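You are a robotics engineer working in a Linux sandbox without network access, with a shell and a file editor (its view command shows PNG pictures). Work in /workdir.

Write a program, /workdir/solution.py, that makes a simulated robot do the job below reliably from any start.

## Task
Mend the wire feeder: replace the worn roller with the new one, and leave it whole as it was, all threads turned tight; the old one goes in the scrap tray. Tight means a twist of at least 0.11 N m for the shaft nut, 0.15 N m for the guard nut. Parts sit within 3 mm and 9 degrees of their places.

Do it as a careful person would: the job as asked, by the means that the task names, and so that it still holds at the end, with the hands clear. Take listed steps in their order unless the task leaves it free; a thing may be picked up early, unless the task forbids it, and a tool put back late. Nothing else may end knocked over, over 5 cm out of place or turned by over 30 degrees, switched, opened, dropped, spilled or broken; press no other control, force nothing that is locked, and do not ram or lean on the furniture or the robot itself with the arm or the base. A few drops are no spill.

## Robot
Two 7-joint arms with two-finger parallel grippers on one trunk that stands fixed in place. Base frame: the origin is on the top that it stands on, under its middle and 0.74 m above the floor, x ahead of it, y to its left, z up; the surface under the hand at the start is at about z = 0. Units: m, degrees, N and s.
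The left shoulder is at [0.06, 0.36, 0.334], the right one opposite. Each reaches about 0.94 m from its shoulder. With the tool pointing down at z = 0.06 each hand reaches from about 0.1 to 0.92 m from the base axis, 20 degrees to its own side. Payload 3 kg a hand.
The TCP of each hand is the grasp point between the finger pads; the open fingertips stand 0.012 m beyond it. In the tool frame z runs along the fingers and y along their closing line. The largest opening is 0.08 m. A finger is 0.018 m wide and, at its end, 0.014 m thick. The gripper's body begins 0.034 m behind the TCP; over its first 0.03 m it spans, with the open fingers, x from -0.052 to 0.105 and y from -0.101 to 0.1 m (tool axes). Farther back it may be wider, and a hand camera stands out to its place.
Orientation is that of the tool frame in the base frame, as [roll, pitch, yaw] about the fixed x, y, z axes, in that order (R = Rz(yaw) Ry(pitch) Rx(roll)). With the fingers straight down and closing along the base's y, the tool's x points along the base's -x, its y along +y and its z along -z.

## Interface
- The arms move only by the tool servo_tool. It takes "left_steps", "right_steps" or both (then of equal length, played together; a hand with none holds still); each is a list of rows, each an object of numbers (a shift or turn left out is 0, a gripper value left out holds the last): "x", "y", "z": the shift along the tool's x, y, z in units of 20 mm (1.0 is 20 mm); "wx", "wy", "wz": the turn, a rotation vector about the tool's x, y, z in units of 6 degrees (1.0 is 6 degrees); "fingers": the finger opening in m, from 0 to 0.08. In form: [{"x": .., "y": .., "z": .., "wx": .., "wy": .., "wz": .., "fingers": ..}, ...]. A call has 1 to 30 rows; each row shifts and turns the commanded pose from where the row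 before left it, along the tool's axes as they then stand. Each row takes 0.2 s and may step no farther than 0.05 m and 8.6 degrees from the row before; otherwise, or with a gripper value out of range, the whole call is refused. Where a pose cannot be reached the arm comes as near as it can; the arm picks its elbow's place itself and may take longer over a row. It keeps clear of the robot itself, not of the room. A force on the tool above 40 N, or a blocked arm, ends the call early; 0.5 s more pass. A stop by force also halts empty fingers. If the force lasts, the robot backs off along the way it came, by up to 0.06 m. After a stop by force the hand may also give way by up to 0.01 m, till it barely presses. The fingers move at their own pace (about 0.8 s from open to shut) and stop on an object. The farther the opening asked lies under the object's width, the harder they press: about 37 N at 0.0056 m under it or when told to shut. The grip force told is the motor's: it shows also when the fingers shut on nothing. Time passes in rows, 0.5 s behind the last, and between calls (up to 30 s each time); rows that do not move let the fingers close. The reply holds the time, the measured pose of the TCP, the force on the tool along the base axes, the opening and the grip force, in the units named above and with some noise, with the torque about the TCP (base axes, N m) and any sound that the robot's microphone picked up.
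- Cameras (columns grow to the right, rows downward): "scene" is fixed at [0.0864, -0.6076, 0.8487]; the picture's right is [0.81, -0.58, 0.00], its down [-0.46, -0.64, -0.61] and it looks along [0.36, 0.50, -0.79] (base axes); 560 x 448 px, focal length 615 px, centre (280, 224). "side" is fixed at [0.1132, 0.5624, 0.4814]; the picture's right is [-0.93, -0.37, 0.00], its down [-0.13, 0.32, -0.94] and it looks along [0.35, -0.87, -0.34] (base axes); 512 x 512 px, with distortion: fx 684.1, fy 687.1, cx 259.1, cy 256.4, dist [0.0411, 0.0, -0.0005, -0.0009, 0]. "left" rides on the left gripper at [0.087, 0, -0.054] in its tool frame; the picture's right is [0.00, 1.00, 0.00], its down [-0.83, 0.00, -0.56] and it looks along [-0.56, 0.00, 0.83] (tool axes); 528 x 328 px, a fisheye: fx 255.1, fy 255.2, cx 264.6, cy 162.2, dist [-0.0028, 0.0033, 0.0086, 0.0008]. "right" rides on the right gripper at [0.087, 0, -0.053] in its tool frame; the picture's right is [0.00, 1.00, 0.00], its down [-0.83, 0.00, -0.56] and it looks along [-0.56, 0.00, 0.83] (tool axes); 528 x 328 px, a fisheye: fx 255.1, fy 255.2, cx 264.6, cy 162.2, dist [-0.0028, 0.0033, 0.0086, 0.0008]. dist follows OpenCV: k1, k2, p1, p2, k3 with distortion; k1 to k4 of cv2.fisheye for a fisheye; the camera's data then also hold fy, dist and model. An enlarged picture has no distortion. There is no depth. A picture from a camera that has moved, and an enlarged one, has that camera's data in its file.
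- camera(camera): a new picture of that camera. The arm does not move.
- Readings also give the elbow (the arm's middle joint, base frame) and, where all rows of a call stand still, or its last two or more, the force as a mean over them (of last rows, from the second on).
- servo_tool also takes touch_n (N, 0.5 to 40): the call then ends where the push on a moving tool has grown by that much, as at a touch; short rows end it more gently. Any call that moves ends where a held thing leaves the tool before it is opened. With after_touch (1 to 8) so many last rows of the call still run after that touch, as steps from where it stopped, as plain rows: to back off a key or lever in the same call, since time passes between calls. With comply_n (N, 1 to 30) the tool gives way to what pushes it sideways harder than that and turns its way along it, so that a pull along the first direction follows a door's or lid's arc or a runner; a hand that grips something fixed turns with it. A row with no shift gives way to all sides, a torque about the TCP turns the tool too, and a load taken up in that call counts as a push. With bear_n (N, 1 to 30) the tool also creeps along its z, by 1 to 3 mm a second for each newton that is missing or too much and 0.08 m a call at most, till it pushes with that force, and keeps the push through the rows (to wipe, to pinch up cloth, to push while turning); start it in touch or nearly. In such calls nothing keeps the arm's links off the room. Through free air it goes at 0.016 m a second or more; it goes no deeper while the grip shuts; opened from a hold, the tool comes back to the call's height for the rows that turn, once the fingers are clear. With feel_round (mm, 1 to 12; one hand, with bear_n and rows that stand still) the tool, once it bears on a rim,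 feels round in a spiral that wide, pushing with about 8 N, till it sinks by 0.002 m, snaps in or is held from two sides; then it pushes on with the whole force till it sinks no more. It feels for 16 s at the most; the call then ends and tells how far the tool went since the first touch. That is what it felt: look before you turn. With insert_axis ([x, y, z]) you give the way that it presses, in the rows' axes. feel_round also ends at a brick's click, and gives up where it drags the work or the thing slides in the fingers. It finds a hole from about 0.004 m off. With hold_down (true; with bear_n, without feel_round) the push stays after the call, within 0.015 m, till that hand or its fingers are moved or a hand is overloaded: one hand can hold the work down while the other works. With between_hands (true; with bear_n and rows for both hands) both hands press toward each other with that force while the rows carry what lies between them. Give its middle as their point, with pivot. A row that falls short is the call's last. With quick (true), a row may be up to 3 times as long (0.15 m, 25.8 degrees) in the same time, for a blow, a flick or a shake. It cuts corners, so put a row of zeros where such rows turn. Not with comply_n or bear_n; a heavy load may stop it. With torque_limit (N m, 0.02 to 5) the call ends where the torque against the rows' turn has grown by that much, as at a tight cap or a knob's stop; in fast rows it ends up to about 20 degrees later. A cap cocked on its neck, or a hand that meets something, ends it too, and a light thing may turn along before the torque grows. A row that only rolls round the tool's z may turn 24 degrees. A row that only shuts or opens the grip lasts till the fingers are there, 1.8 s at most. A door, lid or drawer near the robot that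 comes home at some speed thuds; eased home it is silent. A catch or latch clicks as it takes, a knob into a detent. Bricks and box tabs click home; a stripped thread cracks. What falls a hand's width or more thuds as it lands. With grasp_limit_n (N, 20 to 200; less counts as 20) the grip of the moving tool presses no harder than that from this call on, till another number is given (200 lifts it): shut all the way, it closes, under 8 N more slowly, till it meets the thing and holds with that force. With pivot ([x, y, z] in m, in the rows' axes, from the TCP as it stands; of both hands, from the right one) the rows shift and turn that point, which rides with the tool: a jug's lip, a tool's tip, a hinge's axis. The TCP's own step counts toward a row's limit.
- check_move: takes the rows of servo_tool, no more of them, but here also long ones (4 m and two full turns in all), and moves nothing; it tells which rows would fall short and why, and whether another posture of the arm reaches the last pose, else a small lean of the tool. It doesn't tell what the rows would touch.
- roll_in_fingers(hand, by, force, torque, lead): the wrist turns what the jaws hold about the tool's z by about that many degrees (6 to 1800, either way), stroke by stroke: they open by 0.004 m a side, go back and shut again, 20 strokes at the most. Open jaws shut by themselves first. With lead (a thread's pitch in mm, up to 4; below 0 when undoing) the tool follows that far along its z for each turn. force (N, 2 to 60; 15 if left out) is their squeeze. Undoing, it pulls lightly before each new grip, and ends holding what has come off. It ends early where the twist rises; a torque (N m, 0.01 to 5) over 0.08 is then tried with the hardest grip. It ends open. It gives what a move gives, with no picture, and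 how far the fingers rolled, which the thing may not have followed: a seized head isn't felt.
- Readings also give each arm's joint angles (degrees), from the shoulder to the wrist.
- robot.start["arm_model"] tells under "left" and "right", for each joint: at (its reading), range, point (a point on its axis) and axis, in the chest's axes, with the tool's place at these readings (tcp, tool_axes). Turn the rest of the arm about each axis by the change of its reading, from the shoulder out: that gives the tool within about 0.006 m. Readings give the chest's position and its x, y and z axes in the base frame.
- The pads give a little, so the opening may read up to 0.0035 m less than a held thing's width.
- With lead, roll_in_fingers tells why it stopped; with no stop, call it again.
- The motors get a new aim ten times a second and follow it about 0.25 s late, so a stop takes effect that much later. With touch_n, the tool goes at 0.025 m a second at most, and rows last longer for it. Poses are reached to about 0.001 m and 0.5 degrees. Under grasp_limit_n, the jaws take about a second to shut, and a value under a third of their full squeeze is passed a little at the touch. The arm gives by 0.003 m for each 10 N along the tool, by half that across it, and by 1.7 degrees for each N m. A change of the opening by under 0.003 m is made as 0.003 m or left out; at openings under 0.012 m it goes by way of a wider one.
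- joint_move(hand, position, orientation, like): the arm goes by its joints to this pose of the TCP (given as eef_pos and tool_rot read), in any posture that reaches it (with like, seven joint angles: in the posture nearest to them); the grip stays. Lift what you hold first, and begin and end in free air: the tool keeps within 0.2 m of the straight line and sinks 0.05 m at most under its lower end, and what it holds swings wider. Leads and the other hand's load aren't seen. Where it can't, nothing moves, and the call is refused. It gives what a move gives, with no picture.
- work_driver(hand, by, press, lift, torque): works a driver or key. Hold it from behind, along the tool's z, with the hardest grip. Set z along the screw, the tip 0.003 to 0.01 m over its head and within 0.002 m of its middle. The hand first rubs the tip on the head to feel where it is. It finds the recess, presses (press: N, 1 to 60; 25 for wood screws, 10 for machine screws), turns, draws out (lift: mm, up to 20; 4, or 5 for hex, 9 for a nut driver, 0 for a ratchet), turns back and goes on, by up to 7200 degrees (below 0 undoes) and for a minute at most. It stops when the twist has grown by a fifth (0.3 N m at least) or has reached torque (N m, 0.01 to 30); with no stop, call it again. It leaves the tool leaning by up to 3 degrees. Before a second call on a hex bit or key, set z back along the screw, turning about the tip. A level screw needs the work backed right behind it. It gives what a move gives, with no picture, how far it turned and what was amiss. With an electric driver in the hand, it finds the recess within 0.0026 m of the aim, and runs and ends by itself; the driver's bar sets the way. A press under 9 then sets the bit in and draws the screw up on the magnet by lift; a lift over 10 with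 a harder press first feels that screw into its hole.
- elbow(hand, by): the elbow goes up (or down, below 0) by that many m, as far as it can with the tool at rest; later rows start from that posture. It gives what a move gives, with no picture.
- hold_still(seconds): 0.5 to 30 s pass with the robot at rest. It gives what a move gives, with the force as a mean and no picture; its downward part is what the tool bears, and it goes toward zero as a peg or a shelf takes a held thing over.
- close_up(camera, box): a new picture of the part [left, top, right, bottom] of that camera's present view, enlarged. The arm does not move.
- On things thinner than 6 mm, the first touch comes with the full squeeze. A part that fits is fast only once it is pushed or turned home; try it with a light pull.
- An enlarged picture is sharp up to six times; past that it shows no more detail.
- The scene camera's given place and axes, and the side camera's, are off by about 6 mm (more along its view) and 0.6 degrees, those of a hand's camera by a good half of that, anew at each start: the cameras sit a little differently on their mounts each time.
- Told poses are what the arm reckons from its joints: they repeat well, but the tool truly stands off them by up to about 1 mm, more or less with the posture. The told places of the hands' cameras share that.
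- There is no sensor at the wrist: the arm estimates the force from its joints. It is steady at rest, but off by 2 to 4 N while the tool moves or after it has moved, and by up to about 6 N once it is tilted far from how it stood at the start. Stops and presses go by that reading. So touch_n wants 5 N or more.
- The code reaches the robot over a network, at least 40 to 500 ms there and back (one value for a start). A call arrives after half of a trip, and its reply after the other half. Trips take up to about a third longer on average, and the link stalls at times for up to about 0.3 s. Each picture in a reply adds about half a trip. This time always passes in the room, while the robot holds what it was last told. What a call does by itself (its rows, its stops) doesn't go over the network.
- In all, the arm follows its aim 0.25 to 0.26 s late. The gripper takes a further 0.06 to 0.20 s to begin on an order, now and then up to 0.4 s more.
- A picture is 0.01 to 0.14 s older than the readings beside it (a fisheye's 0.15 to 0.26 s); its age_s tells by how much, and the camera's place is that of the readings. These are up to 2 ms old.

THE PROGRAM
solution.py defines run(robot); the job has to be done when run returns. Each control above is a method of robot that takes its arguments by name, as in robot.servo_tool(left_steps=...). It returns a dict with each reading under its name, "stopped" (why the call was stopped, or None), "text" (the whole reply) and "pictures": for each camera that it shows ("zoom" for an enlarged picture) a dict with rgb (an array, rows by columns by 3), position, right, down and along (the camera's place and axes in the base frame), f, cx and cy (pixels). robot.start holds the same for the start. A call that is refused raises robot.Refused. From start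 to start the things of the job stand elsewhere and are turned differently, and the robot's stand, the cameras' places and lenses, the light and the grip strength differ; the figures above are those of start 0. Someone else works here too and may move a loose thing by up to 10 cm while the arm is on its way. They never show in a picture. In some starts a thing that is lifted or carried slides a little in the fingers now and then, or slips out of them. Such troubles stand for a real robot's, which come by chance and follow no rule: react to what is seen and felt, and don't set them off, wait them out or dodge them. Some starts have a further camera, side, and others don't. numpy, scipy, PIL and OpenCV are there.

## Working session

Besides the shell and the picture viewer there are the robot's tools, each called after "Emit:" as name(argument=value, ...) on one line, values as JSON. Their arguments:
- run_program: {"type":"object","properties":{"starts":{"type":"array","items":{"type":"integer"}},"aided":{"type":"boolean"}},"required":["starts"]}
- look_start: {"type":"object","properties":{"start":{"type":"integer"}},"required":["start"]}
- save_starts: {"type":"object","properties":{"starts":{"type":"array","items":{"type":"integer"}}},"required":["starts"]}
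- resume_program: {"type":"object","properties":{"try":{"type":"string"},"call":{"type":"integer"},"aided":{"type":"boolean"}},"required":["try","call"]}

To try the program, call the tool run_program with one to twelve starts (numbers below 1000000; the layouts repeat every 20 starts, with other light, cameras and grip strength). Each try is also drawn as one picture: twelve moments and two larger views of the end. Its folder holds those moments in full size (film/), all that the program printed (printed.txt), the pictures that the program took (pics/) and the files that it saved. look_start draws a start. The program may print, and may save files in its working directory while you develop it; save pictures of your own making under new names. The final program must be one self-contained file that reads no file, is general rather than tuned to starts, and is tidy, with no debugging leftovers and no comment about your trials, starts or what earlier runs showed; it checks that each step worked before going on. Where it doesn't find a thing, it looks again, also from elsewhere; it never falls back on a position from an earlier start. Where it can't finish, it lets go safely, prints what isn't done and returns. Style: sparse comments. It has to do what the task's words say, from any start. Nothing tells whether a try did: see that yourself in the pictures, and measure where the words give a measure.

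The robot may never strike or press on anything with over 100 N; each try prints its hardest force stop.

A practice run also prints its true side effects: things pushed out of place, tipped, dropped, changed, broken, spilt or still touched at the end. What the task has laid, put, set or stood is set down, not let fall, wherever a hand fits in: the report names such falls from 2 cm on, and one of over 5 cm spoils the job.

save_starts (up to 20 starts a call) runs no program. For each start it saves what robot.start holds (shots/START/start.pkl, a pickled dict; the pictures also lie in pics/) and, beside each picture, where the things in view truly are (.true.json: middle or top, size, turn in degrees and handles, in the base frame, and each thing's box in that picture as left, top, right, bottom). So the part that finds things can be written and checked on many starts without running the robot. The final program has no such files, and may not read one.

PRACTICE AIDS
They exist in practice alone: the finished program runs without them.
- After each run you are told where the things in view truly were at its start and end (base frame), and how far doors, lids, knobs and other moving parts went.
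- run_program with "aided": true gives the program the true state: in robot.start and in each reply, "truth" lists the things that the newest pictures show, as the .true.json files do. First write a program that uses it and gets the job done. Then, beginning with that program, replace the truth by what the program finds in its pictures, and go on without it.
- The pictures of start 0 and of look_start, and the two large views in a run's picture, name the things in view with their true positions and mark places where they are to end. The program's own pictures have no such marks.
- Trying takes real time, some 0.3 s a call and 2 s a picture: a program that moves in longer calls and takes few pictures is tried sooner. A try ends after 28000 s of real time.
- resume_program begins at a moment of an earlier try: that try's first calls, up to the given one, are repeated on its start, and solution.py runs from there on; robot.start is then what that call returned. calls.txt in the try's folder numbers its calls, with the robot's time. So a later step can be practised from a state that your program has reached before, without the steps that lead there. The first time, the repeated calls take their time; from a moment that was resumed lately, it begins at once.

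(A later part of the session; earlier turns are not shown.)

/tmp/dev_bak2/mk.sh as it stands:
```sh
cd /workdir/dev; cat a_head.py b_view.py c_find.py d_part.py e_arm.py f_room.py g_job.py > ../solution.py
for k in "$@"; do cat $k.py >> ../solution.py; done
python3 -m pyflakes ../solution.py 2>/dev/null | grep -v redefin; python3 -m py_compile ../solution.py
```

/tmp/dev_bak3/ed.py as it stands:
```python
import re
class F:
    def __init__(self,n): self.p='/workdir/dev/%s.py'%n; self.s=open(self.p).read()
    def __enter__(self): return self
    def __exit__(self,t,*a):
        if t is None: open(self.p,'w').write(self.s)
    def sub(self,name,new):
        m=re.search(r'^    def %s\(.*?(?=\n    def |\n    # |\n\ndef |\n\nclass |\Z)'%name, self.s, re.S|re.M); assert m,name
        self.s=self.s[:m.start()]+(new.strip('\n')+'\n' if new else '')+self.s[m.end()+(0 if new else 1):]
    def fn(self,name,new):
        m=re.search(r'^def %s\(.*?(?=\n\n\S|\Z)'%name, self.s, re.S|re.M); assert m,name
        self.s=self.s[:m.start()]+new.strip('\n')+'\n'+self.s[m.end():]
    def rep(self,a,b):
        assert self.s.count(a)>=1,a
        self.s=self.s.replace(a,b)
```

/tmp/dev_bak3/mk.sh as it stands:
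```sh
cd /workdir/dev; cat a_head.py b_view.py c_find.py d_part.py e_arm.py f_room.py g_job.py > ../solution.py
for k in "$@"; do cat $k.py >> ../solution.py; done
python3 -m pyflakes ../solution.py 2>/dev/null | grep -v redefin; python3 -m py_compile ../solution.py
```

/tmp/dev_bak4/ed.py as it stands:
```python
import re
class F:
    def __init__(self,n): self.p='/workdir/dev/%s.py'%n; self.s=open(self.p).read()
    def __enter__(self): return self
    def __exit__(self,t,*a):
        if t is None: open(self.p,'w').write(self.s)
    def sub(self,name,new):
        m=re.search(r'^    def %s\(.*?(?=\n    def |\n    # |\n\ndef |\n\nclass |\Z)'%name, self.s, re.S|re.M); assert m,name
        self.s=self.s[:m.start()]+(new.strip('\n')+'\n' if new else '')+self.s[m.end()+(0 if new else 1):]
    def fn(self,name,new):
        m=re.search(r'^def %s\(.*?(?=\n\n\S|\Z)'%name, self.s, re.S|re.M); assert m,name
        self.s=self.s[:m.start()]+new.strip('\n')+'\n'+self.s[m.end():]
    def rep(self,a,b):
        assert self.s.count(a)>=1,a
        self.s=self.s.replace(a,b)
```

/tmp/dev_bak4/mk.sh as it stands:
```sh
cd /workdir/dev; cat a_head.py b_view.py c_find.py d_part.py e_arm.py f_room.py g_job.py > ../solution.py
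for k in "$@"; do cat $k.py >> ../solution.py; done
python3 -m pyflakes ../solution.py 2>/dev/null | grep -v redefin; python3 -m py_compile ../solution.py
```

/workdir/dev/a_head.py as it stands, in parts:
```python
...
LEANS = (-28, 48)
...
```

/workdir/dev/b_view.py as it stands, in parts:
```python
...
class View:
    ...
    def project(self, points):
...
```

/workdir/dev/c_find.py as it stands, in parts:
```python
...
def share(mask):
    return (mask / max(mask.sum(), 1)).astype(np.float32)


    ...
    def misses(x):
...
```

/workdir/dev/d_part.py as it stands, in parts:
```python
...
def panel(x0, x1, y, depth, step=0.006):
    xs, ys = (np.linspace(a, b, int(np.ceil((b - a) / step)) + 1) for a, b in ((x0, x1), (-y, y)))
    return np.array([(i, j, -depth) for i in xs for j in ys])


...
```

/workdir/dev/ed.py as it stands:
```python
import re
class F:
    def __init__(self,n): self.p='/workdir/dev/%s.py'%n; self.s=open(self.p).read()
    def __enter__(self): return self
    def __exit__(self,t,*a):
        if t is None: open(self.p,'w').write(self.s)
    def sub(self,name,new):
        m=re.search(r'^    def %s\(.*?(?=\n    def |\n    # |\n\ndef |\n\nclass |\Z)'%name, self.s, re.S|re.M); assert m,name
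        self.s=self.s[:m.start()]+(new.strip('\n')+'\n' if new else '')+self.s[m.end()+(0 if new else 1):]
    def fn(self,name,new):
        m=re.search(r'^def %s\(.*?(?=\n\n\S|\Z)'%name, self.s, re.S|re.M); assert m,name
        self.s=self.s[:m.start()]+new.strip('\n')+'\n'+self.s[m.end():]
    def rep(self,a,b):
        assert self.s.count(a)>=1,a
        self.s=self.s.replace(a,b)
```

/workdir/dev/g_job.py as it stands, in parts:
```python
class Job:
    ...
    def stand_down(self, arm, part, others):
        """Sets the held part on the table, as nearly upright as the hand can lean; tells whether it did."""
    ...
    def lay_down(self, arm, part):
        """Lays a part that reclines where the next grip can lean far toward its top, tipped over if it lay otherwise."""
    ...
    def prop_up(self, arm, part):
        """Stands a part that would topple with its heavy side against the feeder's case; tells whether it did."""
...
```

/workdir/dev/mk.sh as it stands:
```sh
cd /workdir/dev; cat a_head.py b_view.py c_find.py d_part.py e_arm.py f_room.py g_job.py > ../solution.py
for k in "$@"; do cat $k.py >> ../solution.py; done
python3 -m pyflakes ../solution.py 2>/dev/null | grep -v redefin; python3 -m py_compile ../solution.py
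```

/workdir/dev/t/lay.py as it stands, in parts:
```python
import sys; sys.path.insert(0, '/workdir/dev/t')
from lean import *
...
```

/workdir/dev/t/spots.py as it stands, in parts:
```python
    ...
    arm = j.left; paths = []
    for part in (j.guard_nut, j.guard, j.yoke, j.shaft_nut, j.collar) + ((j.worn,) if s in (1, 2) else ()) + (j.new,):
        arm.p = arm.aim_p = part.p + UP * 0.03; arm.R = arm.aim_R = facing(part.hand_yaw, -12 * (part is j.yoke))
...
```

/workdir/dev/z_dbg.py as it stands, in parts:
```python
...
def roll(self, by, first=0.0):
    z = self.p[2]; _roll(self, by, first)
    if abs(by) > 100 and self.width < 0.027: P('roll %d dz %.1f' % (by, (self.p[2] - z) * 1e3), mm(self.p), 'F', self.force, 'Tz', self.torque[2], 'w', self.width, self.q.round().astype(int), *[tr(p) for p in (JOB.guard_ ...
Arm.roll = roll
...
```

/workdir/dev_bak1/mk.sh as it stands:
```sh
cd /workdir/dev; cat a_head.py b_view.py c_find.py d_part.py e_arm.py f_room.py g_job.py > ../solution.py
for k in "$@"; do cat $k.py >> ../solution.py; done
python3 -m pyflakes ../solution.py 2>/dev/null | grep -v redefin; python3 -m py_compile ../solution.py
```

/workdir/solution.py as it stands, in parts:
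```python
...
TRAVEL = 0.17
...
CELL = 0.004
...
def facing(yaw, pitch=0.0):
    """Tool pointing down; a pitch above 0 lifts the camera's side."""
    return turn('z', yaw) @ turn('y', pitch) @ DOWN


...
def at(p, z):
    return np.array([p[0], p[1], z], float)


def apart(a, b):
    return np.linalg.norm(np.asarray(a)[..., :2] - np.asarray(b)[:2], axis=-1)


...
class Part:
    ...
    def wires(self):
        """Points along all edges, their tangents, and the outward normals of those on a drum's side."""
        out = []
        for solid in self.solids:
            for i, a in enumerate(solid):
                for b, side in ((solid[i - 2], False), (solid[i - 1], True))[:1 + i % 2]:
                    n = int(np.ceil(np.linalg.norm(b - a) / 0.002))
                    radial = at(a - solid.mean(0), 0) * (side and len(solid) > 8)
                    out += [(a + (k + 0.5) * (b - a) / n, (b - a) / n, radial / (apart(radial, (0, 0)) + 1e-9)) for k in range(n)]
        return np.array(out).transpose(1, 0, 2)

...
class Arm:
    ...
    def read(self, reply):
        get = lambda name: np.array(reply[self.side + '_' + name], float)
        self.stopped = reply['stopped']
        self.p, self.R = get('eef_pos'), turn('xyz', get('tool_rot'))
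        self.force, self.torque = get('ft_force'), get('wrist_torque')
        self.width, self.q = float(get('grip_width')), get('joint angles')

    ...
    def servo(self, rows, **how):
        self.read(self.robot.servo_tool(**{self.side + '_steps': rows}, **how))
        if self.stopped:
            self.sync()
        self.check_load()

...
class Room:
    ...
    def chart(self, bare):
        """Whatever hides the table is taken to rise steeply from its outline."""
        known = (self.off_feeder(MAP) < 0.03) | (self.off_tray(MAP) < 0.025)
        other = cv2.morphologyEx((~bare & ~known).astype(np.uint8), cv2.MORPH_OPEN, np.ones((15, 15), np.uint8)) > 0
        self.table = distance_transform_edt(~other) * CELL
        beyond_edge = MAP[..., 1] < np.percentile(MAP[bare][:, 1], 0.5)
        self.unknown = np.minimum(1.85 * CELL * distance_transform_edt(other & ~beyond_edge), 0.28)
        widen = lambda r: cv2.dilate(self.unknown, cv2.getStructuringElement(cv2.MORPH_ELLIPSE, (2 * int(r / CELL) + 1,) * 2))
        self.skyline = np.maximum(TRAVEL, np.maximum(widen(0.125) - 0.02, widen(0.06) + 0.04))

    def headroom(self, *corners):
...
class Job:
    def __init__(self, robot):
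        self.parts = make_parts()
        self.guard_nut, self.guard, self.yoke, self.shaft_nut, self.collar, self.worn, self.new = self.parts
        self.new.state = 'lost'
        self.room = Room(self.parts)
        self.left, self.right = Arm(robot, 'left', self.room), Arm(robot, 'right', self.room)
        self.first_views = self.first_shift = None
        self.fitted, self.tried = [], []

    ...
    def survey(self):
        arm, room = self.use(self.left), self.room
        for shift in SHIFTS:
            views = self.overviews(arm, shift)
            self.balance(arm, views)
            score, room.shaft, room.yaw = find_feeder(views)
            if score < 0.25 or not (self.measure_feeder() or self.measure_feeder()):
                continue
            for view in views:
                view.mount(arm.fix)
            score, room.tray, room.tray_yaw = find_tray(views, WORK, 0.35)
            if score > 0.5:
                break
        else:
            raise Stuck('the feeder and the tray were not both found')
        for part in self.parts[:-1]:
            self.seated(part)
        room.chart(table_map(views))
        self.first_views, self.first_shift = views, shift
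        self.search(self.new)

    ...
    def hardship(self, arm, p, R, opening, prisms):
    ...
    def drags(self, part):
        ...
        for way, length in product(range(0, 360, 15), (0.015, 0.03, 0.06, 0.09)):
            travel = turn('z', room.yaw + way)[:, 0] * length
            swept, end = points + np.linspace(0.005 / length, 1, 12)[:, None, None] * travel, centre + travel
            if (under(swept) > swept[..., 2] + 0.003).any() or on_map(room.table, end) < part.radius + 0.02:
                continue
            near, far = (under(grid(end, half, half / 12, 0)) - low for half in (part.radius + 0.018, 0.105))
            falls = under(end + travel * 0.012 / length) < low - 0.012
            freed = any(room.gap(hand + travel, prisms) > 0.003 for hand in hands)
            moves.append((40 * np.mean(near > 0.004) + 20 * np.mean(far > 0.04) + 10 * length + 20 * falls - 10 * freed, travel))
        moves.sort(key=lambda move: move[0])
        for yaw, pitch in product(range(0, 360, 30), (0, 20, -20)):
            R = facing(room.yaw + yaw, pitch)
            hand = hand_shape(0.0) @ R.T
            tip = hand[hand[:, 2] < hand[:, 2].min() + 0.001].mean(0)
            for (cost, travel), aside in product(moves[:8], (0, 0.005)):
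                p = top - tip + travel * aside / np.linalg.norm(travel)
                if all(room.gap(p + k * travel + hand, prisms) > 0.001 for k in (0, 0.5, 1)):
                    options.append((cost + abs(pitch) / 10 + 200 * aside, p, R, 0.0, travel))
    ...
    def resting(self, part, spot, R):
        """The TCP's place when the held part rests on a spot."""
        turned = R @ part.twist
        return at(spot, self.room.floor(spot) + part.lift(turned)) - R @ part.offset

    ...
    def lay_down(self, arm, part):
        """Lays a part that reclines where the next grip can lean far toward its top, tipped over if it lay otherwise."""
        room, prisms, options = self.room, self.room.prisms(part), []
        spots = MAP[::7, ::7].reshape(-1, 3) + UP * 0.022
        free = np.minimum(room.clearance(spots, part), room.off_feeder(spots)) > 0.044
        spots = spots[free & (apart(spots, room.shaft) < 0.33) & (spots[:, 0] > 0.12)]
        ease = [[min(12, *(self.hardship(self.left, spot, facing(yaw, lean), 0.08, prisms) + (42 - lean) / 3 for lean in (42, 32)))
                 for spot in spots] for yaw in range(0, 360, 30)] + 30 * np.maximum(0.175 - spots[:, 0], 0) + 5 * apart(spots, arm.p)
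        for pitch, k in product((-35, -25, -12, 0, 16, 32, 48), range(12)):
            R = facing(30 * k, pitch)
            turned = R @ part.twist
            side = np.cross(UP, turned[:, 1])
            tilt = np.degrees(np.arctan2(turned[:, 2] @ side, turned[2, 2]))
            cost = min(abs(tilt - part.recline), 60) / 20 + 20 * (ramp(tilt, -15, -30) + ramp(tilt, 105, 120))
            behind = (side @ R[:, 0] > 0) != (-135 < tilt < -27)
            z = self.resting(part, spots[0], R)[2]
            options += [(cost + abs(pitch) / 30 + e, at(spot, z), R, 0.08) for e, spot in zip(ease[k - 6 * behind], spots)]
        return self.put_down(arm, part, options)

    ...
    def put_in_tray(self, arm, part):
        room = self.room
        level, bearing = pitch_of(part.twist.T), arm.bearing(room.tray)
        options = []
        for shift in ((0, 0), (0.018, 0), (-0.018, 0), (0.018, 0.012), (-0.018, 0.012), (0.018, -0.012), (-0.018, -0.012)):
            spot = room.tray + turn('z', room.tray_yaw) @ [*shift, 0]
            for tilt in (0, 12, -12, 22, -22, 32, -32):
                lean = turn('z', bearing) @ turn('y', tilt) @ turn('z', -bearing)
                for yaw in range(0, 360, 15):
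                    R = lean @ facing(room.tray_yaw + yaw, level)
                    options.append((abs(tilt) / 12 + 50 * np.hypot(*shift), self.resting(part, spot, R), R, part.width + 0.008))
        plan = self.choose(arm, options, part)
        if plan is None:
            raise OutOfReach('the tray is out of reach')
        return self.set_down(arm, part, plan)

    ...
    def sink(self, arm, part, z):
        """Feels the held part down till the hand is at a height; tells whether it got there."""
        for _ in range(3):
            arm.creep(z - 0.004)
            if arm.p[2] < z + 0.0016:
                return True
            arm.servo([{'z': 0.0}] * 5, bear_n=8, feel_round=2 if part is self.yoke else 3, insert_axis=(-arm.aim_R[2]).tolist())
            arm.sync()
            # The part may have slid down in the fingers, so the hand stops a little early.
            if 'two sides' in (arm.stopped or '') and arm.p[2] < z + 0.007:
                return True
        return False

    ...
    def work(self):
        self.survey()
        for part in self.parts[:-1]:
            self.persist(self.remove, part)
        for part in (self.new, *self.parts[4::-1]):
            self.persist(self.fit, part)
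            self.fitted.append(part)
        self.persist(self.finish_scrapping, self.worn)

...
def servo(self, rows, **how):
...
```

Emit:
run_program(starts=[447,448,449,450,452,453,454,456], aided=true)

```text
start 447: the program ran to its end; ended at 1321 s after 712 calls; force stops 0; side effects: none; picture: runs/061_start447/film.png
truly, at the start (base frame, m): new roller middle [0.282, -0.353, 0.008], turned 31.0 degrees; shaft collar middle [0.368, -0.13, 0.069], turned -90.0 degrees; pressure yoke middle [0.395, -0.13, 0.06], turned -90.0 degrees; roller guard middle [0.368, -0.13, 0.106], turned -90.0 degrees; shaft nut middle [0.368, -0.13, 0.082], turned -90.0 degrees; guard nut middle [0.368, -0.178, 0.109], turned -90.0 degrees; worn roller middle [0.368, -0.13, 0.057], turned -90.0 degrees; scrap top [0.408, -0.329, 0.004], turned -96.0 degrees; feeder leaflet middle [0.636, -0.154, 0.133], turned -88.0 degrees; spool nut middle [0.38, 0.0, 0.098], turned -90.0 degrees; wire spool middle [0.38, 0.0, 0.068], turned -90.0 degrees; centre disc middle [0.475, 0.27, 0.014], turned 90.0 degrees; scrap tray middle [0.408, -0.329, 0.015], turned -96.0 degrees
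truly, at the end (base frame, m): new roller middle [0.368, -0.13, 0.057], turned 0.0 degrees; shaft collar middle [0.368, -0.13, 0.069], turned -90.0 degrees; pressure yoke middle [0.395, -0.13, 0.06], turned -90.0 degrees; roller guard middle [0.368, -0.129, 0.106], turned -89.0 degrees; shaft nut middle [0.368, -0.13, 0.082], turned 89.0 degrees; guard nut middle [0.368, -0.178, 0.108], turned 2.0 degrees; worn roller middle [0.407, -0.331, 0.012], turned 147.0 degrees; scrap top [0.408, -0.329, 0.004], turned -96.0 degrees; spoon leaf middle [0.395, 0.332, 0.034], turned -90.0 degrees; spoon leaf middle [0.325, 0.332, 0.034], turned -90.0 degrees; petal holder middle [0.475, 0.355, 0.019], turned -90.0 degrees; stem sleeve middle [0.265, 0.37, 0.028], turned 90.0 degrees; stem sleeve middle [0.265, 0.315, 0.028], turned 90.0 degrees; stem parts board middle [0.375, 0.315, 0.011], turned -90.0 degrees; centre disc middle [0.475, 0.27, 0.014], turned 90.0 degrees; stem sleeve middle [0.265, 0.26, 0.028], turned 90.0 degrees
slip guard nut z34; found guard nut [-85 -44   0] t0; inj slip collar z91; found collar [ 0  0 65] t0; inj slip new roller z90; found new roller [-26   9  61] t88; slip new roller z42; found new roller [-103  280    0] t0; inj slip new roller z61; found new roller [-92 131   0] t0; inj slip new roller z45; found new roller [-51 277   0] t0; The feeder is mended.

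start 448: the program ran to its end; ended at 1151 s after 639 calls; force stops 0; side effects: none; picture: runs/061_start448/film.png
truly, at the start (base frame, m): new roller middle [0.257, -0.166, 0.008], turned 91.0 degrees; shaft collar middle [0.368, -0.13, 0.069], turned -90.0 degrees; pressure yoke middle [0.395, -0.13, 0.06], turned -90.0 degrees; roller guard middle [0.368, -0.13, 0.106], turned -90.0 degrees; shaft nut middle [0.368, -0.13, 0.082], turned -90.0 degrees; guard nut middle [0.368, -0.178, 0.109], turned -90.0 degrees; worn roller middle [0.368, -0.13, 0.057], turned -90.0 degrees; scrap top [0.43, -0.339, 0.004], turned -88.0 degrees; scrap tray middle [0.43, -0.339, 0.015], turned -88.0 degrees; feeder leaflet middle [0.623, -0.002, 0.133], turned -91.0 degrees; spool nut middle [0.38, 0.0, 0.098], turned -90.0 degrees; wire spool middle [0.38, 0.0, 0.068], turned -90.0 degrees
truly, at the end (base frame, m): new roller middle [0.368, -0.13, 0.057], turned 1.0 degrees; shaft collar middle [0.369, -0.13, 0.069], turned -66.0 degrees; pressure yoke middle [0.395, -0.13, 0.06], turned -89.0 degrees; roller guard middle [0.369, -0.13, 0.106], turned -90.0 degrees; shaft nut middle [0.368, -0.13, 0.082], turned 29.0 degrees; guard nut middle [0.368, -0.178, 0.108], turned 109.0 degrees; worn roller middle [0.43, -0.338, 0.012], turned -29.0 degrees; scrap top [0.43, -0.339, 0.004], turned -88.0 degrees; spoon leaf middle [0.395, 0.332, 0.034], turned -90.0 degrees; petal holder middle [0.475, 0.355, 0.019], turned -90.0 degrees; stem parts board middle [0.375, 0.315, 0.011], turned -90.0 degrees; centre disc middle [0.475, 0.27, 0.014], turned 90.0 degrees; stem sleeve middle [0.265, 0.26, 0.028], turned 90.0 degrees; flower leaflet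 middle [0.639, 0.495, 0.133], turned -90.0 degrees
inj slip collar z30; found collar [-171   16    8] t89; found collar [-247   62    8] t88; found collar [-62 280   0] t0; found worn roller [  62 -208    4] t0; inj slip collar z67; found collar [-64 233   0] t0; The feeder is mended.

start 449: the program ran to its end; ended at 1542 s after 846 calls; force stops 0; side effects: none; picture: runs/061_start449/film.png
truly, at the start (base frame, m): new roller middle [0.299, -0.373, 0.008], turned -8.0 degrees; shaft collar middle [0.368, -0.18, 0.069], turned -90.0 degrees; pressure yoke middle [0.395, -0.18, 0.06], turned -90.0 degrees; roller guard middle [0.368, -0.18, 0.106], turned -90.0 degrees; shaft nut middle [0.368, -0.18, 0.082], turned -90.0 degrees; guard nut middle [0.368, -0.228, 0.109], turned -90.0 degrees; worn roller middle [0.368, -0.18, 0.057], turned -90.0 degrees; scrap top [0.482, -0.386, 0.004], turned -58.0 degrees; spool nut middle [0.38, -0.05, 0.098], turned -90.0 degrees; feeder leaflet middle [0.611, -0.084, 0.133], turned -88.0 degrees; wire spool middle [0.38, -0.05, 0.068], turned -90.0 degrees; scrap tray middle [0.482, -0.386, 0.015], turned -58.0 degrees; centre disc middle [0.475, 0.22, 0.014], turned 90.0 degrees
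truly, at the end (base frame, m): new roller middle [0.368, -0.18, 0.057], turned 92.0 degrees; shaft collar middle [0.369, -0.18, 0.069], turned 114.0 degrees; pressure yoke middle [0.395, -0.18, 0.06], turned -90.0 degrees; roller guard middle [0.368, -0.18, 0.106], turned -90.0 degrees; shaft nut middle [0.368, -0.18, 0.082], turned 50.0 degrees; guard nut middle [0.368, -0.228, 0.108], turned 138.0 degrees; worn roller middle [0.481, -0.384, 0.012], turned -85.0 degrees; scrap top [0.482, -0.386, 0.004], turned -58.0 degrees; spoon leaf middle [0.395, 0.282, 0.034], turned -90.0 degrees; spoon leaf middle [0.325, 0.282, 0.034], turned -90.0 degrees; petal holder middle [0.475, 0.305, 0.019], turned -90.0 degrees; stem sleeve middle [0.265, 0.32, 0.028], turned 90.0 degrees; flower stand middle [0.36, 0.445, 0.095], turned -90.0 degrees; flower leaflet middle [0.639, 0.445, 0.133], turned -90.0 degrees; stem sleeve middle [0.265, 0.265, 0.028], turned 90.0 degrees; stem parts board middle [0.375, 0.265, 0.011], turned -90.0 degrees
inj slip collar z63; found collar [-104   73    0] t0; inj slip worn roller z105; found worn roller [ 0  0 49] t0; found worn roller [ 112 -203    4] t0; slip collar z33; found collar [-86 270   0] t0; inj slip shaft nut z61; found shaft nut [-111  138    6] t59; found shaft nut [-136  222    0] t0; inj slip shaft nut z76; found shaft nut [-63   0  42] t93; found shaft nut [-139  238   12] t91; found shaft nut [-139  237   12] t93; found shaft nut [-84 273   6] t58; found shaft nut [-134  223    0] t0; The feeder is mended.

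start 450: the program ran to its end; ended at 1393 s after 712 calls; force stops 1, the hardest at 40 N; side effects: none; picture: runs/061_start450/film.png
truly, at the start (base frame, m): new roller middle [0.38, -0.301, 0.008], turned 132.0 degrees; shaft collar middle [0.368, -0.13, 0.069], turned -90.0 degrees; pressure yoke middle [0.395, -0.13, 0.06], turned -90.0 degrees; roller guard middle [0.368, -0.13, 0.106], turned -90.0 degrees; shaft nut middle [0.368, -0.13, 0.082], turned -90.0 degrees; guard nut middle [0.368, -0.178, 0.109], turned -90.0 degrees; worn roller middle [0.368, -0.13, 0.057], turned -90.0 degrees; scrap top [0.258, -0.31, 0.004], turned -4.0 degrees; feeder leaflet middle [0.585, -0.07, 0.133], turned -78.0 degrees; spool nut middle [0.38, 0.0, 0.098], turned -90.0 degrees; scrap tray middle [0.258, -0.31, 0.015], turned -4.0 degrees; wire spool middle [0.38, 0.0, 0.068], turned -90.0 degrees; centre disc middle [0.475, 0.27, 0.014], turned 90.0 degrees
truly, at the end (base frame, m): new roller middle [0.368, -0.13, 0.057], turned -179.0 degrees; shaft collar middle [0.369, -0.13, 0.069], turned -90.0 degrees; pressure yoke middle [0.395, -0.13, 0.06], turned -90.0 degrees; roller guard middle [0.368, -0.13, 0.106], turned -91.0 degrees; shaft nut middle [0.368, -0.13, 0.082], turned -70.0 degrees; guard nut middle [0.368, -0.178, 0.108], turned -145.0 degrees; worn roller middle [0.256, -0.31, 0.012], turned -139.0 degrees; scrap top [0.258, -0.31, 0.004], turned -4.0 degrees; spoon leaf middle [0.395, 0.332, 0.034], turned -90.0 degrees; spoon leaf middle [0.325, 0.332, 0.034], turned -90.0 degrees; petal holder middle [0.475, 0.355, 0.019], turned -90.0 degrees; stem parts board middle [0.375, 0.315, 0.011], turned -90.0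 degrees; centre disc middle [0.475, 0.27, 0.014], turned 90.0 degrees; stem sleeve middle [0.265, 0.26, 0.028], turned 90.0 degrees; flower stand middle [0.36, 0.495, 0.095], turned -90.0 degrees; flower leaflet middle [0.639, 0.495, 0.133], turned -90.0 degrees
inj slip guard z114; found guard [ 0  0 95] t0; inj slip guard z94; found guard [-95  -5   0] t0; found yoke [-205   40    0] t56; inj slip worn roller z91; found worn roller [ 0  0 49] t0; inj slip new roller z69; found new roller [-41 -70  44] t4; found guard [-95 -55   0] t0; found guard [-95 -55   0] t0; The feeder is mended.

start 452: the program ran to its end; ended at 1100 s after 627 calls; force stops 0; side effects: none; picture: runs/061_start452/film.png
truly, at the start (base frame, m): new roller middle [0.435, -0.098, 0.008], turned -123.0 degrees; shaft collar middle [0.318, -0.13, 0.069], turned -90.0 degrees; pressure yoke middle [0.345, -0.13, 0.06], turned -90.0 degrees; roller guard middle [0.318, -0.13, 0.106], turned -90.0 degrees; shaft nut middle [0.318, -0.13, 0.082], turned -90.0 degrees; guard nut middle [0.318, -0.178, 0.109], turned -90.0 degrees; worn roller middle [0.318, -0.13, 0.057], turned -90.0 degrees; scrap top [0.35, -0.344, 0.004], turned -93.0 degrees; feeder leaflet middle [0.588, -0.113, 0.133], turned -89.0 degrees; scrap tray middle [0.35, -0.344, 0.015], turned -93.0 degrees; spool nut middle [0.33, 0.0, 0.098], turned -90.0 degrees; wire spool middle [0.33, 0.0, 0.068], turned -90.0 degrees
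truly, at the end (base frame, m): new roller middle [0.318, -0.13, 0.057], turned -91.0 degrees; shaft collar middle [0.319, -0.13, 0.069], turned -17.0 degrees; pressure yoke middle [0.345, -0.13, 0.06], turned -90.0 degrees; roller guard middle [0.318, -0.13, 0.106], turned -90.0 degrees; shaft nut middle [0.318, -0.13, 0.082], turned -74.0 degrees; guard nut middle [0.318, -0.178, 0.108], turned 145.0 degrees; worn roller middle [0.351, -0.347, 0.012], turned 133.0 degrees; scrap top [0.35, -0.344, 0.004], turned -93.0 degrees; spoon leaf middle [0.345, 0.332, 0.034], turned -90.0 degrees; petal holder middle [0.425, 0.355, 0.019], turned -90.0 degrees; flower leaflet middle [0.589, 0.495, 0.133], turned -90.0 degrees; spoon leaf middle [0.275, 0.332, 0.034], turned -90.0 degrees; centre disc middle [0.425, 0.27, 0.014], turned 90.0 degrees; stem parts board middle [0.325, 0.315, 0.011], turned -90.0 degrees; stem sleeve middle [0.215, 0.37, 0.028], turned 90.0 degrees; stem sleeve middle [0.215, 0.315, 0.028], turned 90.0 degrees
slip new roller z49; found new roller [117  31   0] t0; inj slip new roller z92; found new roller [-82 181   0] t0; The feeder is mended.

start 453: the program ran to its end; ended at 1575 s after 808 calls; force stops 0; side effects: none; picture: runs/061_start453/film.png
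truly, at the start (base frame, m): new roller middle [0.305, -0.339, 0.008], turned -82.0 degrees; shaft collar middle [0.368, -0.13, 0.069], turned -90.0 degrees; pressure yoke middle [0.395, -0.13, 0.06], turned -90.0 degrees; roller guard middle [0.368, -0.13, 0.106], turned -90.0 degrees; shaft nut middle [0.368, -0.13, 0.082], turned -90.0 degrees; guard nut middle [0.368, -0.178, 0.109], turned -90.0 degrees; worn roller middle [0.368, -0.13, 0.057], turned -90.0 degrees; scrap top [0.414, -0.301, 0.004], turned -79.0 degrees; spool nut middle [0.38, 0.0, 0.098], turned -90.0 degrees; wire spool middle [0.38, 0.0, 0.068], turned -90.0 degrees; feeder leaflet middle [0.641, -0.115, 0.133], turned -88.0 degrees; scrap tray middle [0.414, -0.301, 0.015], turned -79.0 degrees
truly, at the end (base frame, m): new roller middle [0.368, -0.13, 0.057], turned -1.0 degrees; shaft collar middle [0.368, -0.13, 0.069], turned -121.0 degrees; pressure yoke middle [0.395, -0.13, 0.06], turned -90.0 degrees; roller guard middle [0.368, -0.13, 0.106], turned -90.0 degrees; shaft nut middle [0.368, -0.13, 0.082], turned 33.0 degrees; guard nut middle [0.368, -0.178, 0.108], turned 101.0 degrees; worn roller middle [0.412, -0.301, 0.012], turned 145.0 degrees; scrap top [0.414, -0.301, 0.004], turned -79.0 degrees; spoon leaf middle [0.395, 0.332, 0.034], turned -90.0 degrees; spoon leaf middle [0.325, 0.332, 0.034], turned -90.0 degrees; petal holder middle [0.475, 0.355, 0.019], turned -90.0 degrees; stem sleeve middle [0.265, 0.37, 0.028], turned 90.0 degrees; stem sleeve middle [0.265, 0.315, 0.028], turned 90.0 degrees; stem parts board middle [0.375, 0.315, 0.011], turned -90.0 degrees; centre disc middle [0.475, 0.27, 0.014], turned 90.0 degrees; stem sleeve middle [0.265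, 0.26, 0.028], turned 90.0 degrees
inj slip yoke z107; found yoke [ 72 -13  77] t178; found yoke [ 96 264  32] t176; inj slip collar z89; found collar [-51   0  45] t3; inj slip shaft nut z94; found shaft nut [ 0  0 79] t0; found yoke [-141  252    2] t62; The feeder is mended.

start 454: the program ran to its end; ended at 1306 s after 734 calls; force stops 2, the hardest at 40 N; side effects: none; picture: runs/061_start454/film.png
truly, at the start (base frame, m): new roller middle [0.27, -0.193, 0.008], turned 76.0 degrees; shaft collar middle [0.368, -0.13, 0.069], turned -90.0 degrees; pressure yoke middle [0.395, -0.13, 0.06], turned -90.0 degrees; roller guard middle [0.368, -0.13, 0.106], turned -90.0 degrees; shaft nut middle [0.368, -0.13, 0.082], turned -90.0 degrees; guard nut middle [0.368, -0.178, 0.109], turned -90.0 degrees; worn roller middle [0.368, -0.13, 0.057], turned -90.0 degrees; scrap top [0.33, -0.322, 0.004], turned -35.0 degrees; spool nut middle [0.38, 0.0, 0.098], turned -90.0 degrees; feeder leaflet middle [0.598, -0.128, 0.133], turned -96.0 degrees; wire spool middle [0.38, 0.0, 0.068], turned -90.0 degrees; scrap tray middle [0.33, -0.322, 0.015], turned -35.0 degrees; centre disc middle [0.475, 0.27, 0.014], turned 90.0 degrees
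truly, at the end (base frame, m): new roller middle [0.368, -0.13, 0.057], turned -1.0 degrees; shaft collar middle [0.368, -0.13, 0.069], turned -90.0 degrees; pressure yoke middle [0.395, -0.13, 0.06], turned -90.0 degrees; roller guard middle [0.368, -0.13, 0.106], turned -90.0 degrees; shaft nut middle [0.368, -0.13, 0.082], turned 40.0 degrees; guard nut middle [0.368, -0.178, 0.108], turned -145.0 degrees; worn roller middle [0.329, -0.32, 0.012], turned -171.0 degrees; scrap top [0.33, -0.322, 0.004], turned -35.0 degrees; spoon leaf middle [0.395, 0.332, 0.034], turned -90.0 degrees; spoon leaf middle [0.325, 0.332, 0.034], turned -90.0 degrees; petal holder middle [0.475, 0.355, 0.019], turned -90.0 degrees; stem sleeve middle [0.265, 0.37, 0.028], turned 90.0 degrees; stem sleeve middle [0.265, 0.315, 0.028], turned 90.0 degrees; stem parts board middle [0.375, 0.315, 0.011], turned -90.0 degrees; centre disc middle [0.475, 0.27, 0.014], turned 90.0 degrees; stem sleeve middle [0.265, 0.26, 0.028], turned 90.0 degrees
inj slip guard z112; found guard [ 0  0 95] t0; inj slip worn roller z90; found worn roller [ 0  0 49] t0; inj slip guard z56; found guard [-101   33    0] t0; found guard [-100   26    0] t0; found guard [-100   -7    0] t0; found guard [-101  -74    0] t0; inj slip guard z32; found guard [-125  -21   14] t15; The feeder is mended.

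start 456: the program ran to its end; ended at 1434 s after 777 calls; force stops 0; side effects: none; picture: runs/061_start456/film.png
truly, at the start (base frame, m): new roller middle [0.464, -0.16, 0.008], turned -20.0 degrees; shaft collar middle [0.368, -0.13, 0.069], turned -90.0 degrees; pressure yoke middle [0.395, -0.13, 0.06], turned -90.0 degrees; roller guard middle [0.368, -0.13, 0.106], turned -90.0 degrees; shaft nut middle [0.368, -0.13, 0.082], turned -90.0 degrees; guard nut middle [0.368, -0.178, 0.109], turned -90.0 degrees; worn roller middle [0.368, -0.13, 0.057], turned -90.0 degrees; scrap top [0.42, -0.306, 0.004], turned -92.0 degrees; spool nut middle [0.38, 0.0, 0.098], turned -90.0 degrees; wire spool middle [0.38, 0.0, 0.068], turned -90.0 degrees; feeder leaflet middle [0.614, -0.048, 0.133], turned -94.0 degrees; scrap tray middle [0.42, -0.306, 0.015], turned -92.0 degrees; centre disc middle [0.475, 0.27, 0.014], turned 90.0 degrees
truly, at the end (base frame, m): new roller middle [0.368, -0.13, 0.057], turned -2.0 degrees; shaft collar middle [0.368, -0.13, 0.069], turned -146.0 degrees; pressure yoke middle [0.395, -0.13, 0.06], turned -90.0 degrees; roller guard middle [0.368, -0.13, 0.106], turned -90.0 degrees; shaft nut middle [0.368, -0.13, 0.082], turned 148.0 degrees; guard nut middle [0.368, -0.178, 0.108], turned -136.0 degrees; worn roller middle [0.42, -0.306, 0.012], turned 148.0 degrees; scrap top [0.42, -0.306, 0.004], turned -92.0 degrees; spoon leaf middle [0.395, 0.332, 0.034], turned -90.0 degrees; spoon leaf middle [0.325, 0.332, 0.034], turned -90.0 degrees; petal holder middle [0.475, 0.355, 0.019], turned -90.0 degrees; stem sleeve middle [0.265, 0.37, 0.028], turned 90.0 degrees; stem sleeve middle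 [0.265, 0.315, 0.028], turned 90.0 degrees; stem parts board middle [0.375, 0.315, 0.011], turned -90.0 degrees; centre disc middle [0.475, 0.27, 0.014], turned 90.0 degrees; stem sleeve middle [0.265, 0.26, 0.028], turned 90.0 degrees
inj slip guard z44; found guard [-121   67   11] t9; found guard [-108  157    0] t0; found guard [-158  184    0] t0; inj inj slip yoke z54; found yoke [-116    0   30] t179; inj slip collar z72; found collar [-37   0  44] t3; found yoke [-117  -82   31] t176; found yoke [-182  205   30] t178; found yoke [-141  258    0] t60; The feeder is mended.
```

```bash
cd /workdir; grep -h -B3 -A3 "STOP.*force" runs/061_start45[04]/log.txt runs/058_start444/log.txt | sed 's/  */ /g' | cut -c1-230
```

```text
1337.2 close_on L guard nut -> True | tcp [ 368.1 -177.7 119.4] F [-0.7 -0.3 -0.8] w 0.024 q3 4 | est [ 368.3 -177.7 99. ] -0 t0 held true [ 368 -178 109] y-122.0 t0
1340.2 roll 239 dz -0.7 [ 368.2 -177.6 118.7] F [-1.9 1.8 1.9] Tz -0.05 w 0.024 [ 18 40 45 110 -39 47 -141] true [ 368 -178 109] y-2.0 t0
1346.5 close_on L guard nut -> True | tcp [ 368.7 -177.7 118. ] F [-0.4 1.2 0. ] w 0.0242 q3 3 | est [ 368.3 -177.7 99. ] -0 t0 held true [ 368 -178 109] y-2.0 t0
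1349.3 #675 servo_tool STOP stopped in row 10 (left hand): the force on the tool passed its limit at 40 N (the readings are from after the stop); the commanded pose is now the me
1349.3 roll 239 dz 0.4 [ 368.4 -177.8 118.4] F [-0.1 4.7 4.3] Tz -0.29 w 0.0235 [ 26 36 37 111 -31 44 -89] true [ 368 -178 108] y-142.0 t0
1355.1 close_on L guard nut -> True | tcp [ 368.3 -177.8 118.5] F [-1.8 1.8 0.4] w 0.0238 q3 4 | est [ 368.3 -177.7 99. ] -0 t0 held true [ 368 -178 108] y-142.0 t0
1378.4 twist_of L -0.0200 -> 0.4121 | tcp [ 368.2 -178.1 118.6] F [-1.2 -0.2 0.2] w 0.024 q3 26
--
 784.7 choose L [124] guard -> ([267. -95. 34.] y-0/p0 0.0000 [ -0.3 -90. 0. ])
 814.5 creep 0.0420 -> False | tcp [266.6 -95.8 41.4] F [-0.3 -0.4 0.5] w 0.0 q3 2
 818.5 creep 0.0240 -> True | tcp [267.2 -96.1 34.1] F [0. 0. 1.] w 0.0 q3 1
 819.9 #466 servo_tool STOP stopped in row 4 (left hand): the force on the tool passed its limit at 40 N (the readings are from after the stop); the commanded pose is now the mea
 821.9 > search guard #467
 821.9 > locate guard [267. -95. 0.] 0.0501 #467
 838.1 fit_pose 3 views 0.54 [ 267.4 -102.2 12.8] t4 true [ 267 -103 11] y-90.0 t0
--
 838.1 choose L [135] guard -> ([ 267.7 -102.2 34. ] y30/p0 0.0000 [ -0.3 -90. 0. ])
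 868.0 creep 0.0420 -> False | tcp [ 267.8 -102.4 41.6] F [-1.7 -0.1 1.1] w 0.0 q3 -2
 872.4 creep 0.0240 -> True | tcp [ 267.9 -102.5 34.1] F [-1. -0.2 1.6] w 0.0 q3 -2
 875.8 #487 servo_tool STOP stopped in row 15 (left hand): the force on the tool passed its limit at 40 N (the readings are from after the stop); the commanded pose is now the me
 877.8 > search guard #488
 877.8 > locate guard [ 267.7 -102.2 0. ] 0.0501 #488
 894.6 fit_pose 3 views 0.54 [ 267.4 -136.5 11.5] t1 true [ 268 -139 11] y-90.0 t0
--
 620.1 close_on L shaft nut -> True | tcp [ 368.8 -129.7 92.4] F [-1.9 3.3 0.2] w 0.0228 q3 -16 | est [ 368.3 -130.1 73. ] -0 t0 held true [ 368 -130 83] y16.0 t0
 623.0 roll 239 dz -0.6 [ 367.8 -129.3 91.8] F [-1. 1.8 0.9] Tz -0.07 w 0.0228 [ 28 31 29 120 -26 36 -148] true [ 368 -130 83] y137.0 t0
 629.1 close_on L shaft nut -> True | tcp [ 368. -130. 92.] F [-0.5 2.1 -0.1] w 0.0226 q3 -16 | est [ 368.3 -130.1 73. ] -0 t0 held true [ 368 -130 83] y136.0 t0
 631.8 #341 servo_tool STOP stopped in row 11 (left hand): the force on the tool passed its limit at 40 N (the readings are from after the stop); the commanded pose is now the me
 631.8 roll 240 dz -0.2 [ 367.2 -130.3 91.8] F [-1. -1. -0.2] Tz 0.08 w 0.023 [ 40 28 18 120 -15 34 -87] true [ 368 -130 82] y32.0 t0
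 637.4 close_on L shaft nut -> True | tcp [ 367.4 -130. 91.8] F [-1.8 1.2 -1.3] w 0.0232 q3 -14 | est [ 368.3 -130.1 73. ] -0 t0 held true [ 368 -130 82] y32.0 t0
 658.9 twist_of L 0.0187 -> 0.2821 | tcp [ 368.1 -130.7 92. ] F [-1.9 1. 1. ] w 0.0232 q3 8
```

```bash
cd /workdir; cp -r dev /tmp/dev_bak5; bash dev/mk.sh; wc solution.py; python3 - <<'E'
import re,ast
s=open('/workdir/solution.py').read()
t=ast.parse(s)
names=[n.name for n in ast.walk(t) if isinstance(n,(ast.FunctionDef,ast.ClassDef))]+[x.id for n in t.body if isinstance(n,ast.Assign) for x in n.targets if isinstance(x,ast.Name)]
print([n for n in names if len(re.findall(r'\b%s\b'%n,s))<2])
attrs=set(re.findall(r'self\.(\w+)',s)); print([a for a in attrs if len(re.findall(r'\.%s\b'%a,s))<2 and 'def '+a not in s])
for i,l in enumerate(s.split('\n')):
    if len(l)>125: print(i+1,len(l),l.strip()[:70])
E
grep -n "#" solution.py
```

```text
 1644  9940 78768 solution.py
[]
['guard_nut', 'shaft_nut', 'collar']
497 130 out += [(a + (k + 0.5) * (b - a) / n, (b - a) / n, radial / (apart(rad
805 126 widen = lambda r: cv2.dilate(self.unknown, cv2.getStructuringElement(c
1186 129 moves.append((40 * np.mean(near > 0.004) + 20 * np.mean(far > 0.04) + 
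1312 131 ease = [[min(12, *(self.hardship(self.left, spot, facing(yaw, lean), 0
1313 133 for spot in spots] for yaw in range(0, 360, 30)] + 30 * np.maximum(0.1
1386 128 options.append((abs(tilt) / 12 + 50 * np.hypot(*shift), self.resting(p
1494 129 arm.servo([{'z': 0.0}] * 5, bear_n=8, feel_round=2 if part is self.yok
36:# The feeder's measures, from the foot of its shaft, with y toward the spool.
43:FITTINGS = [  # centre, half sides, rounding, top
649:        # Half of what a free move misses by is taken for drift of the commanded pose.
914:    # Looking
1106:    # Taking and setting down
1404:    # Work on the feeder
1496:            # The part may have slid down in the fingers, so the hand stops a little early.
1588:            # The yoke stands as high beside its pins as on them.
```

```bash
cd /workdir; python3 - <<'E'
import sys; sys.path.insert(0,'/workdir/dev')
from ed import F
with F('d_part') as f:
    f.rep("""                    out += [(a + (k + 0.5) * (b - a) / n, (b - a) / n, radial / (apart(radial, (0, 0)) + 1e-9)) for k in range(n)]
""","""                    radial /= apart(radial, (0, 0)) + 1e-9
                    out += [(a + (k + 0.5) * (b - a) / n, (b - a) / n, radial) for k in range(n)]
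""")
with F('f_room') as f:
    f.rep("""        widen = lambda r: cv2.dilate(self.unknown, cv2.getStructuringElement(cv2.MORPH_ELLIPSE, (2 * int(r / CELL) + 1,) * 2))
        self.skyline = np.maximum(TRAVEL, np.maximum(widen(0.125) - 0.02, widen(0.06) + 0.04))
""","""        for radius, margin in ((0.125, -0.02), (0.06, 0.04)):
            disc = cv2.getStructuringElement(cv2.MORPH_ELLIPSE, (2 * int(radius / CELL) + 1,) * 2)
            self.skyline = np.maximum(self.skyline, cv2.dilate(self.unknown, disc) + margin)
""")
with F('g_job') as f:
    f.rep("""            moves.append((40 * np.mean(near > 0.004) + 20 * np.mean(far > 0.04) + 10 * length + 20 * falls - 10 * freed, travel))
""","""            crowding = 40 * np.mean(near > 0.004) + 20 * np.mean(far > 0.04)
            moves.append((crowding + 10 * length + 20 * falls - 10 * freed, travel))
""")
    f.rep("""        ease = [[min(12, *(self.hardship(self.left, spot, facing(yaw, lean), 0.08, prisms) + (42 - lean) / 3 for lean in (42, 32)))
                 for spot in spots] for yaw in range(0, 360, 30)] + 30 * np.maximum(0.175 - spots[:, 0], 0) + 5 * apart(spots, arm.p)
""","""
        def regrip(spot, yaw):
            return min(12, *(self.hardship(self.left, spot, facing(yaw, lean), 0.08, prisms) + (42 - lean) / 3
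                             for lean in (42, 32)))

        toil = np.array([[regrip(spot, yaw) for spot in spots] for yaw in range(0, 360, 30)], float)
        toil += 30 * np.maximum(0.175 - spots[:, 0], 0) + 5 * apart(spots, arm.p)
""")
    f.rep("""            options += [(cost + abs(pitch) / 30 + e, at(spot, z), R, 0.08) for e, spot in zip(ease[k - 6 * behind], spots)]
""","""            cost += abs(pitch) / 30
            options += [(cost + more, at(spot, z), R, 0.08) for more, spot in zip(toil[k - 6 * behind], spots)]
""")
    f.rep("""                    options.append((abs(tilt) / 12 + 50 * np.hypot(*shift), self.resting(part, spot, R), R, part.width + 0.008))
""","""                    cost = abs(tilt) / 12 + 50 * np.hypot(*shift)
                    options.append((cost, self.resting(part, spot, R), R, part.width + 0.008))
""")
    f.rep("""            arm.servo([{'z': 0.0}] * 5, bear_n=8, feel_round=2 if part is self.yoke else 3, insert_axis=(-arm.aim_R[2]).tolist())
""","""            width = 2 if part is self.yoke else 3
            arm.servo([{'z': 0.0}] * 5, bear_n=8, feel_round=width, insert_axis=(-arm.aim_R[2]).tolist())
""")
    f.rep("""        self.guard_nut, self.guard, self.yoke, self.shaft_nut, self.collar, self.worn, self.new = self.parts
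""","""        _, self.guard, self.yoke, _, _, self.worn, self.new = self.parts
        self.going_off, self.going_on = self.parts[:-1], (self.new, *self.parts[4::-1])
""")
    f.rep("for part in self.parts[:-1]:","for part in self.going_off:")
    f.rep("for part in (self.new, *self.parts[4::-1])","for part in self.going_on")
s=open('/workdir/dev/z_dbg.py').read().replace("(JOB.guard_nut, JOB.shaft_nut)","(JOB.parts[0], JOB.parts[3])"); open('/workdir/dev/z_dbg.py','w').write(s)
E
sed -i 's/j\.guard_nut/j.parts[0]/g; s/j\.shaft_nut/j.parts[3]/g; s/j\.collar/j.parts[4]/g' dev/t/*.py
bash dev/mk.sh; grep -n "going_o" solution.py; awk 'length>122' solution.py | cut -c1-150; python3 dev/t/lay.py 58,180 "[0,1]" 2>&1 | tail -5
```

```text
902:        self.going_off, self.going_on = self.parts[:-1], (self.new, *self.parts[4::-1])
950:        for part in self.going_off:
1617:        for part in self.going_off:
1619:        for part in self.going_on:
1640:        steps = [f'fit the {part.name}' for part in self.going_on if part not in self.fitted]
        return share(frame) - 0.5 * share(deck < 0) - 0.25 * share(spool < 0.035) - 0.25 * share((box > 0) & (box < 0.025))
        total, count = total + seen * cv2.remap(fresh, np.float32(new.project(points)), None, cv2.INTER_LINEAR), count + seen
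    corners = np.concatenate([s if len(s) == 8 else s.reshape(-1, 2, 3)[::3].reshape(-1, 3) for s in part.solids]) - middle
        fit = np.mean([1 - np.minimum(view.misses(part, c - R @ middle, R) / slack, 1) ** 2 for view in views], axis=(0, 2))
    panel(-0.024, 0.024, 0.102, 0.034), panel(-0.031, 0.031, 0.102, 0.04, 0.009), panel(-0.035, 0.035, 0.102, 0.058, 0.011),
        if not (self.prop_up(arm, part) or self.lay_down(arm, part) if part.recline else self.stand_down(arm, part, others)):
        for pitch in sorted({np.clip(best, *np.multiply(LEANS, k)) for k in (1, 0.7, 0.4, 0)}, key=lambda a: abs(a - best)):
        for shift in ((0, 0), (0.018, 0), (-0.018, 0), (0.018, 0.012), (-0.018, 0.012), (0.018, -0.012), (-0.018, -0.012)):
0 t58 6s pick4 lay(213,78,y-120,p0)58 pick46 SEAT(y-179,p-12)
1 t58 9s drag90 pick4 lay(382,22,y30,p0)58 pick40 SEAT(y-179,p-18)
0 t180 6s pick29 lay(213,106,y-120,p-34)58 pick46 SEAT(y-179,p-12)
1 t180 12s drag90 pick6 lay(382,22,y30,p0)180 pick35 lay(465,50,y-30,p-35)58 pick16 SEAT(y-179,p-42)
```

```bash
cd /workdir; python3 - <<'E'
import sys; sys.path.insert(0,'/workdir/dev')
from ed import F
with F('c_find') as f:
    f.rep("""        return share(frame) - 0.5 * share(deck < 0) - 0.25 * share(spool < 0.035) - 0.25 * share((box > 0) & (box < 0.025))
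""","""        margin = (box > 0) & (box < 0.025)
        return share(frame) - 0.5 * share(deck < 0) - 0.25 * share(spool < 0.035) - 0.25 * share(margin)
""")
    f.rep("""        total, count = total + seen * cv2.remap(fresh, np.float32(new.project(points)), None, cv2.INTER_LINEAR), count + seen
""","""        total += seen * cv2.remap(fresh, np.float32(new.project(points)), None, cv2.INTER_LINEAR)
        count += seen
""")
    f.rep("""    corners = np.concatenate([s if len(s) == 8 else s.reshape(-1, 2, 3)[::3].reshape(-1, 3) for s in part.solids]) - middle
""","""    coarse = [s if len(s) == 8 else s.reshape(-1, 2, 3)[::3].reshape(-1, 3) for s in part.solids]
    corners = np.concatenate(coarse) - middle
""")
    f.rep("""        fit = np.mean([1 - np.minimum(view.misses(part, c - R @ middle, R) / slack, 1) ** 2 for view in views], axis=(0, 2))
""","""        misses = np.array([view.misses(part, c - R @ middle, R) for view in views])
        fit = np.mean(1 - np.minimum(misses / slack, 1) ** 2, axis=(0, 2))
""")
with F('d_part') as f:
    f.rep("""    panel(-0.024, 0.024, 0.102, 0.034), panel(-0.031, 0.031, 0.102, 0.04, 0.009), panel(-0.035, 0.035, 0.102, 0.058, 0.011),
    panel(-0.036, 0.036, 0.102, 0.078, 0.012), panel(-0.036, 0.036, 0.102, 0.1, 0.012),
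    panel(-0.055, 0, 0.021, 0.045), panel(0.073, 0.108, 0.019, 0.051), panel(-0.055, 0.11, 0.021, 0.066, 0.011),
""","""    panel(-0.024, 0.024, 0.102, 0.034), panel(-0.031, 0.031, 0.102, 0.04, 0.009),
    panel(-0.035, 0.035, 0.102, 0.058, 0.011), panel(-0.036, 0.036, 0.102, 0.078, 0.012),
    panel(-0.036, 0.036, 0.102, 0.1, 0.012), panel(-0.055, 0, 0.021, 0.045),
    panel(0.073, 0.108, 0.019, 0.051), panel(-0.055, 0.11, 0.021, 0.066, 0.011),
""")
with F('g_job') as f:
    f.rep("""        if not (self.prop_up(arm, part) or self.lay_down(arm, part) if part.recline else self.stand_down(arm, part, others)):
""","""        if part.recline:
            parked = self.prop_up(arm, part) or self.lay_down(arm, part)
        else:
            parked = self.stand_down(arm, part, others)
        if not parked:
""")
    f.rep("""        for pitch in sorted({np.clip(best, *np.multiply(LEANS, k)) for k in (1, 0.7, 0.4, 0)}, key=lambda a: abs(a - best)):
""","""        pitches = {np.clip(best, *np.multiply(LEANS, k)) for k in (1, 0.7, 0.4, 0)}
        for pitch in sorted(pitches, key=lambda a: abs(a - best)):
""")
    f.rep("""        for shift in ((0, 0), (0.018, 0), (-0.018, 0), (0.018, 0.012), (-0.018, 0.012), (0.018, -0.012), (-0.018, -0.012)):
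""","""        for shift in ((0, 0), *product((0.018, -0.018), (0, 0.012, -0.012))):
""")
E
bash dev/mk.sh
```

```text
(no output)
```

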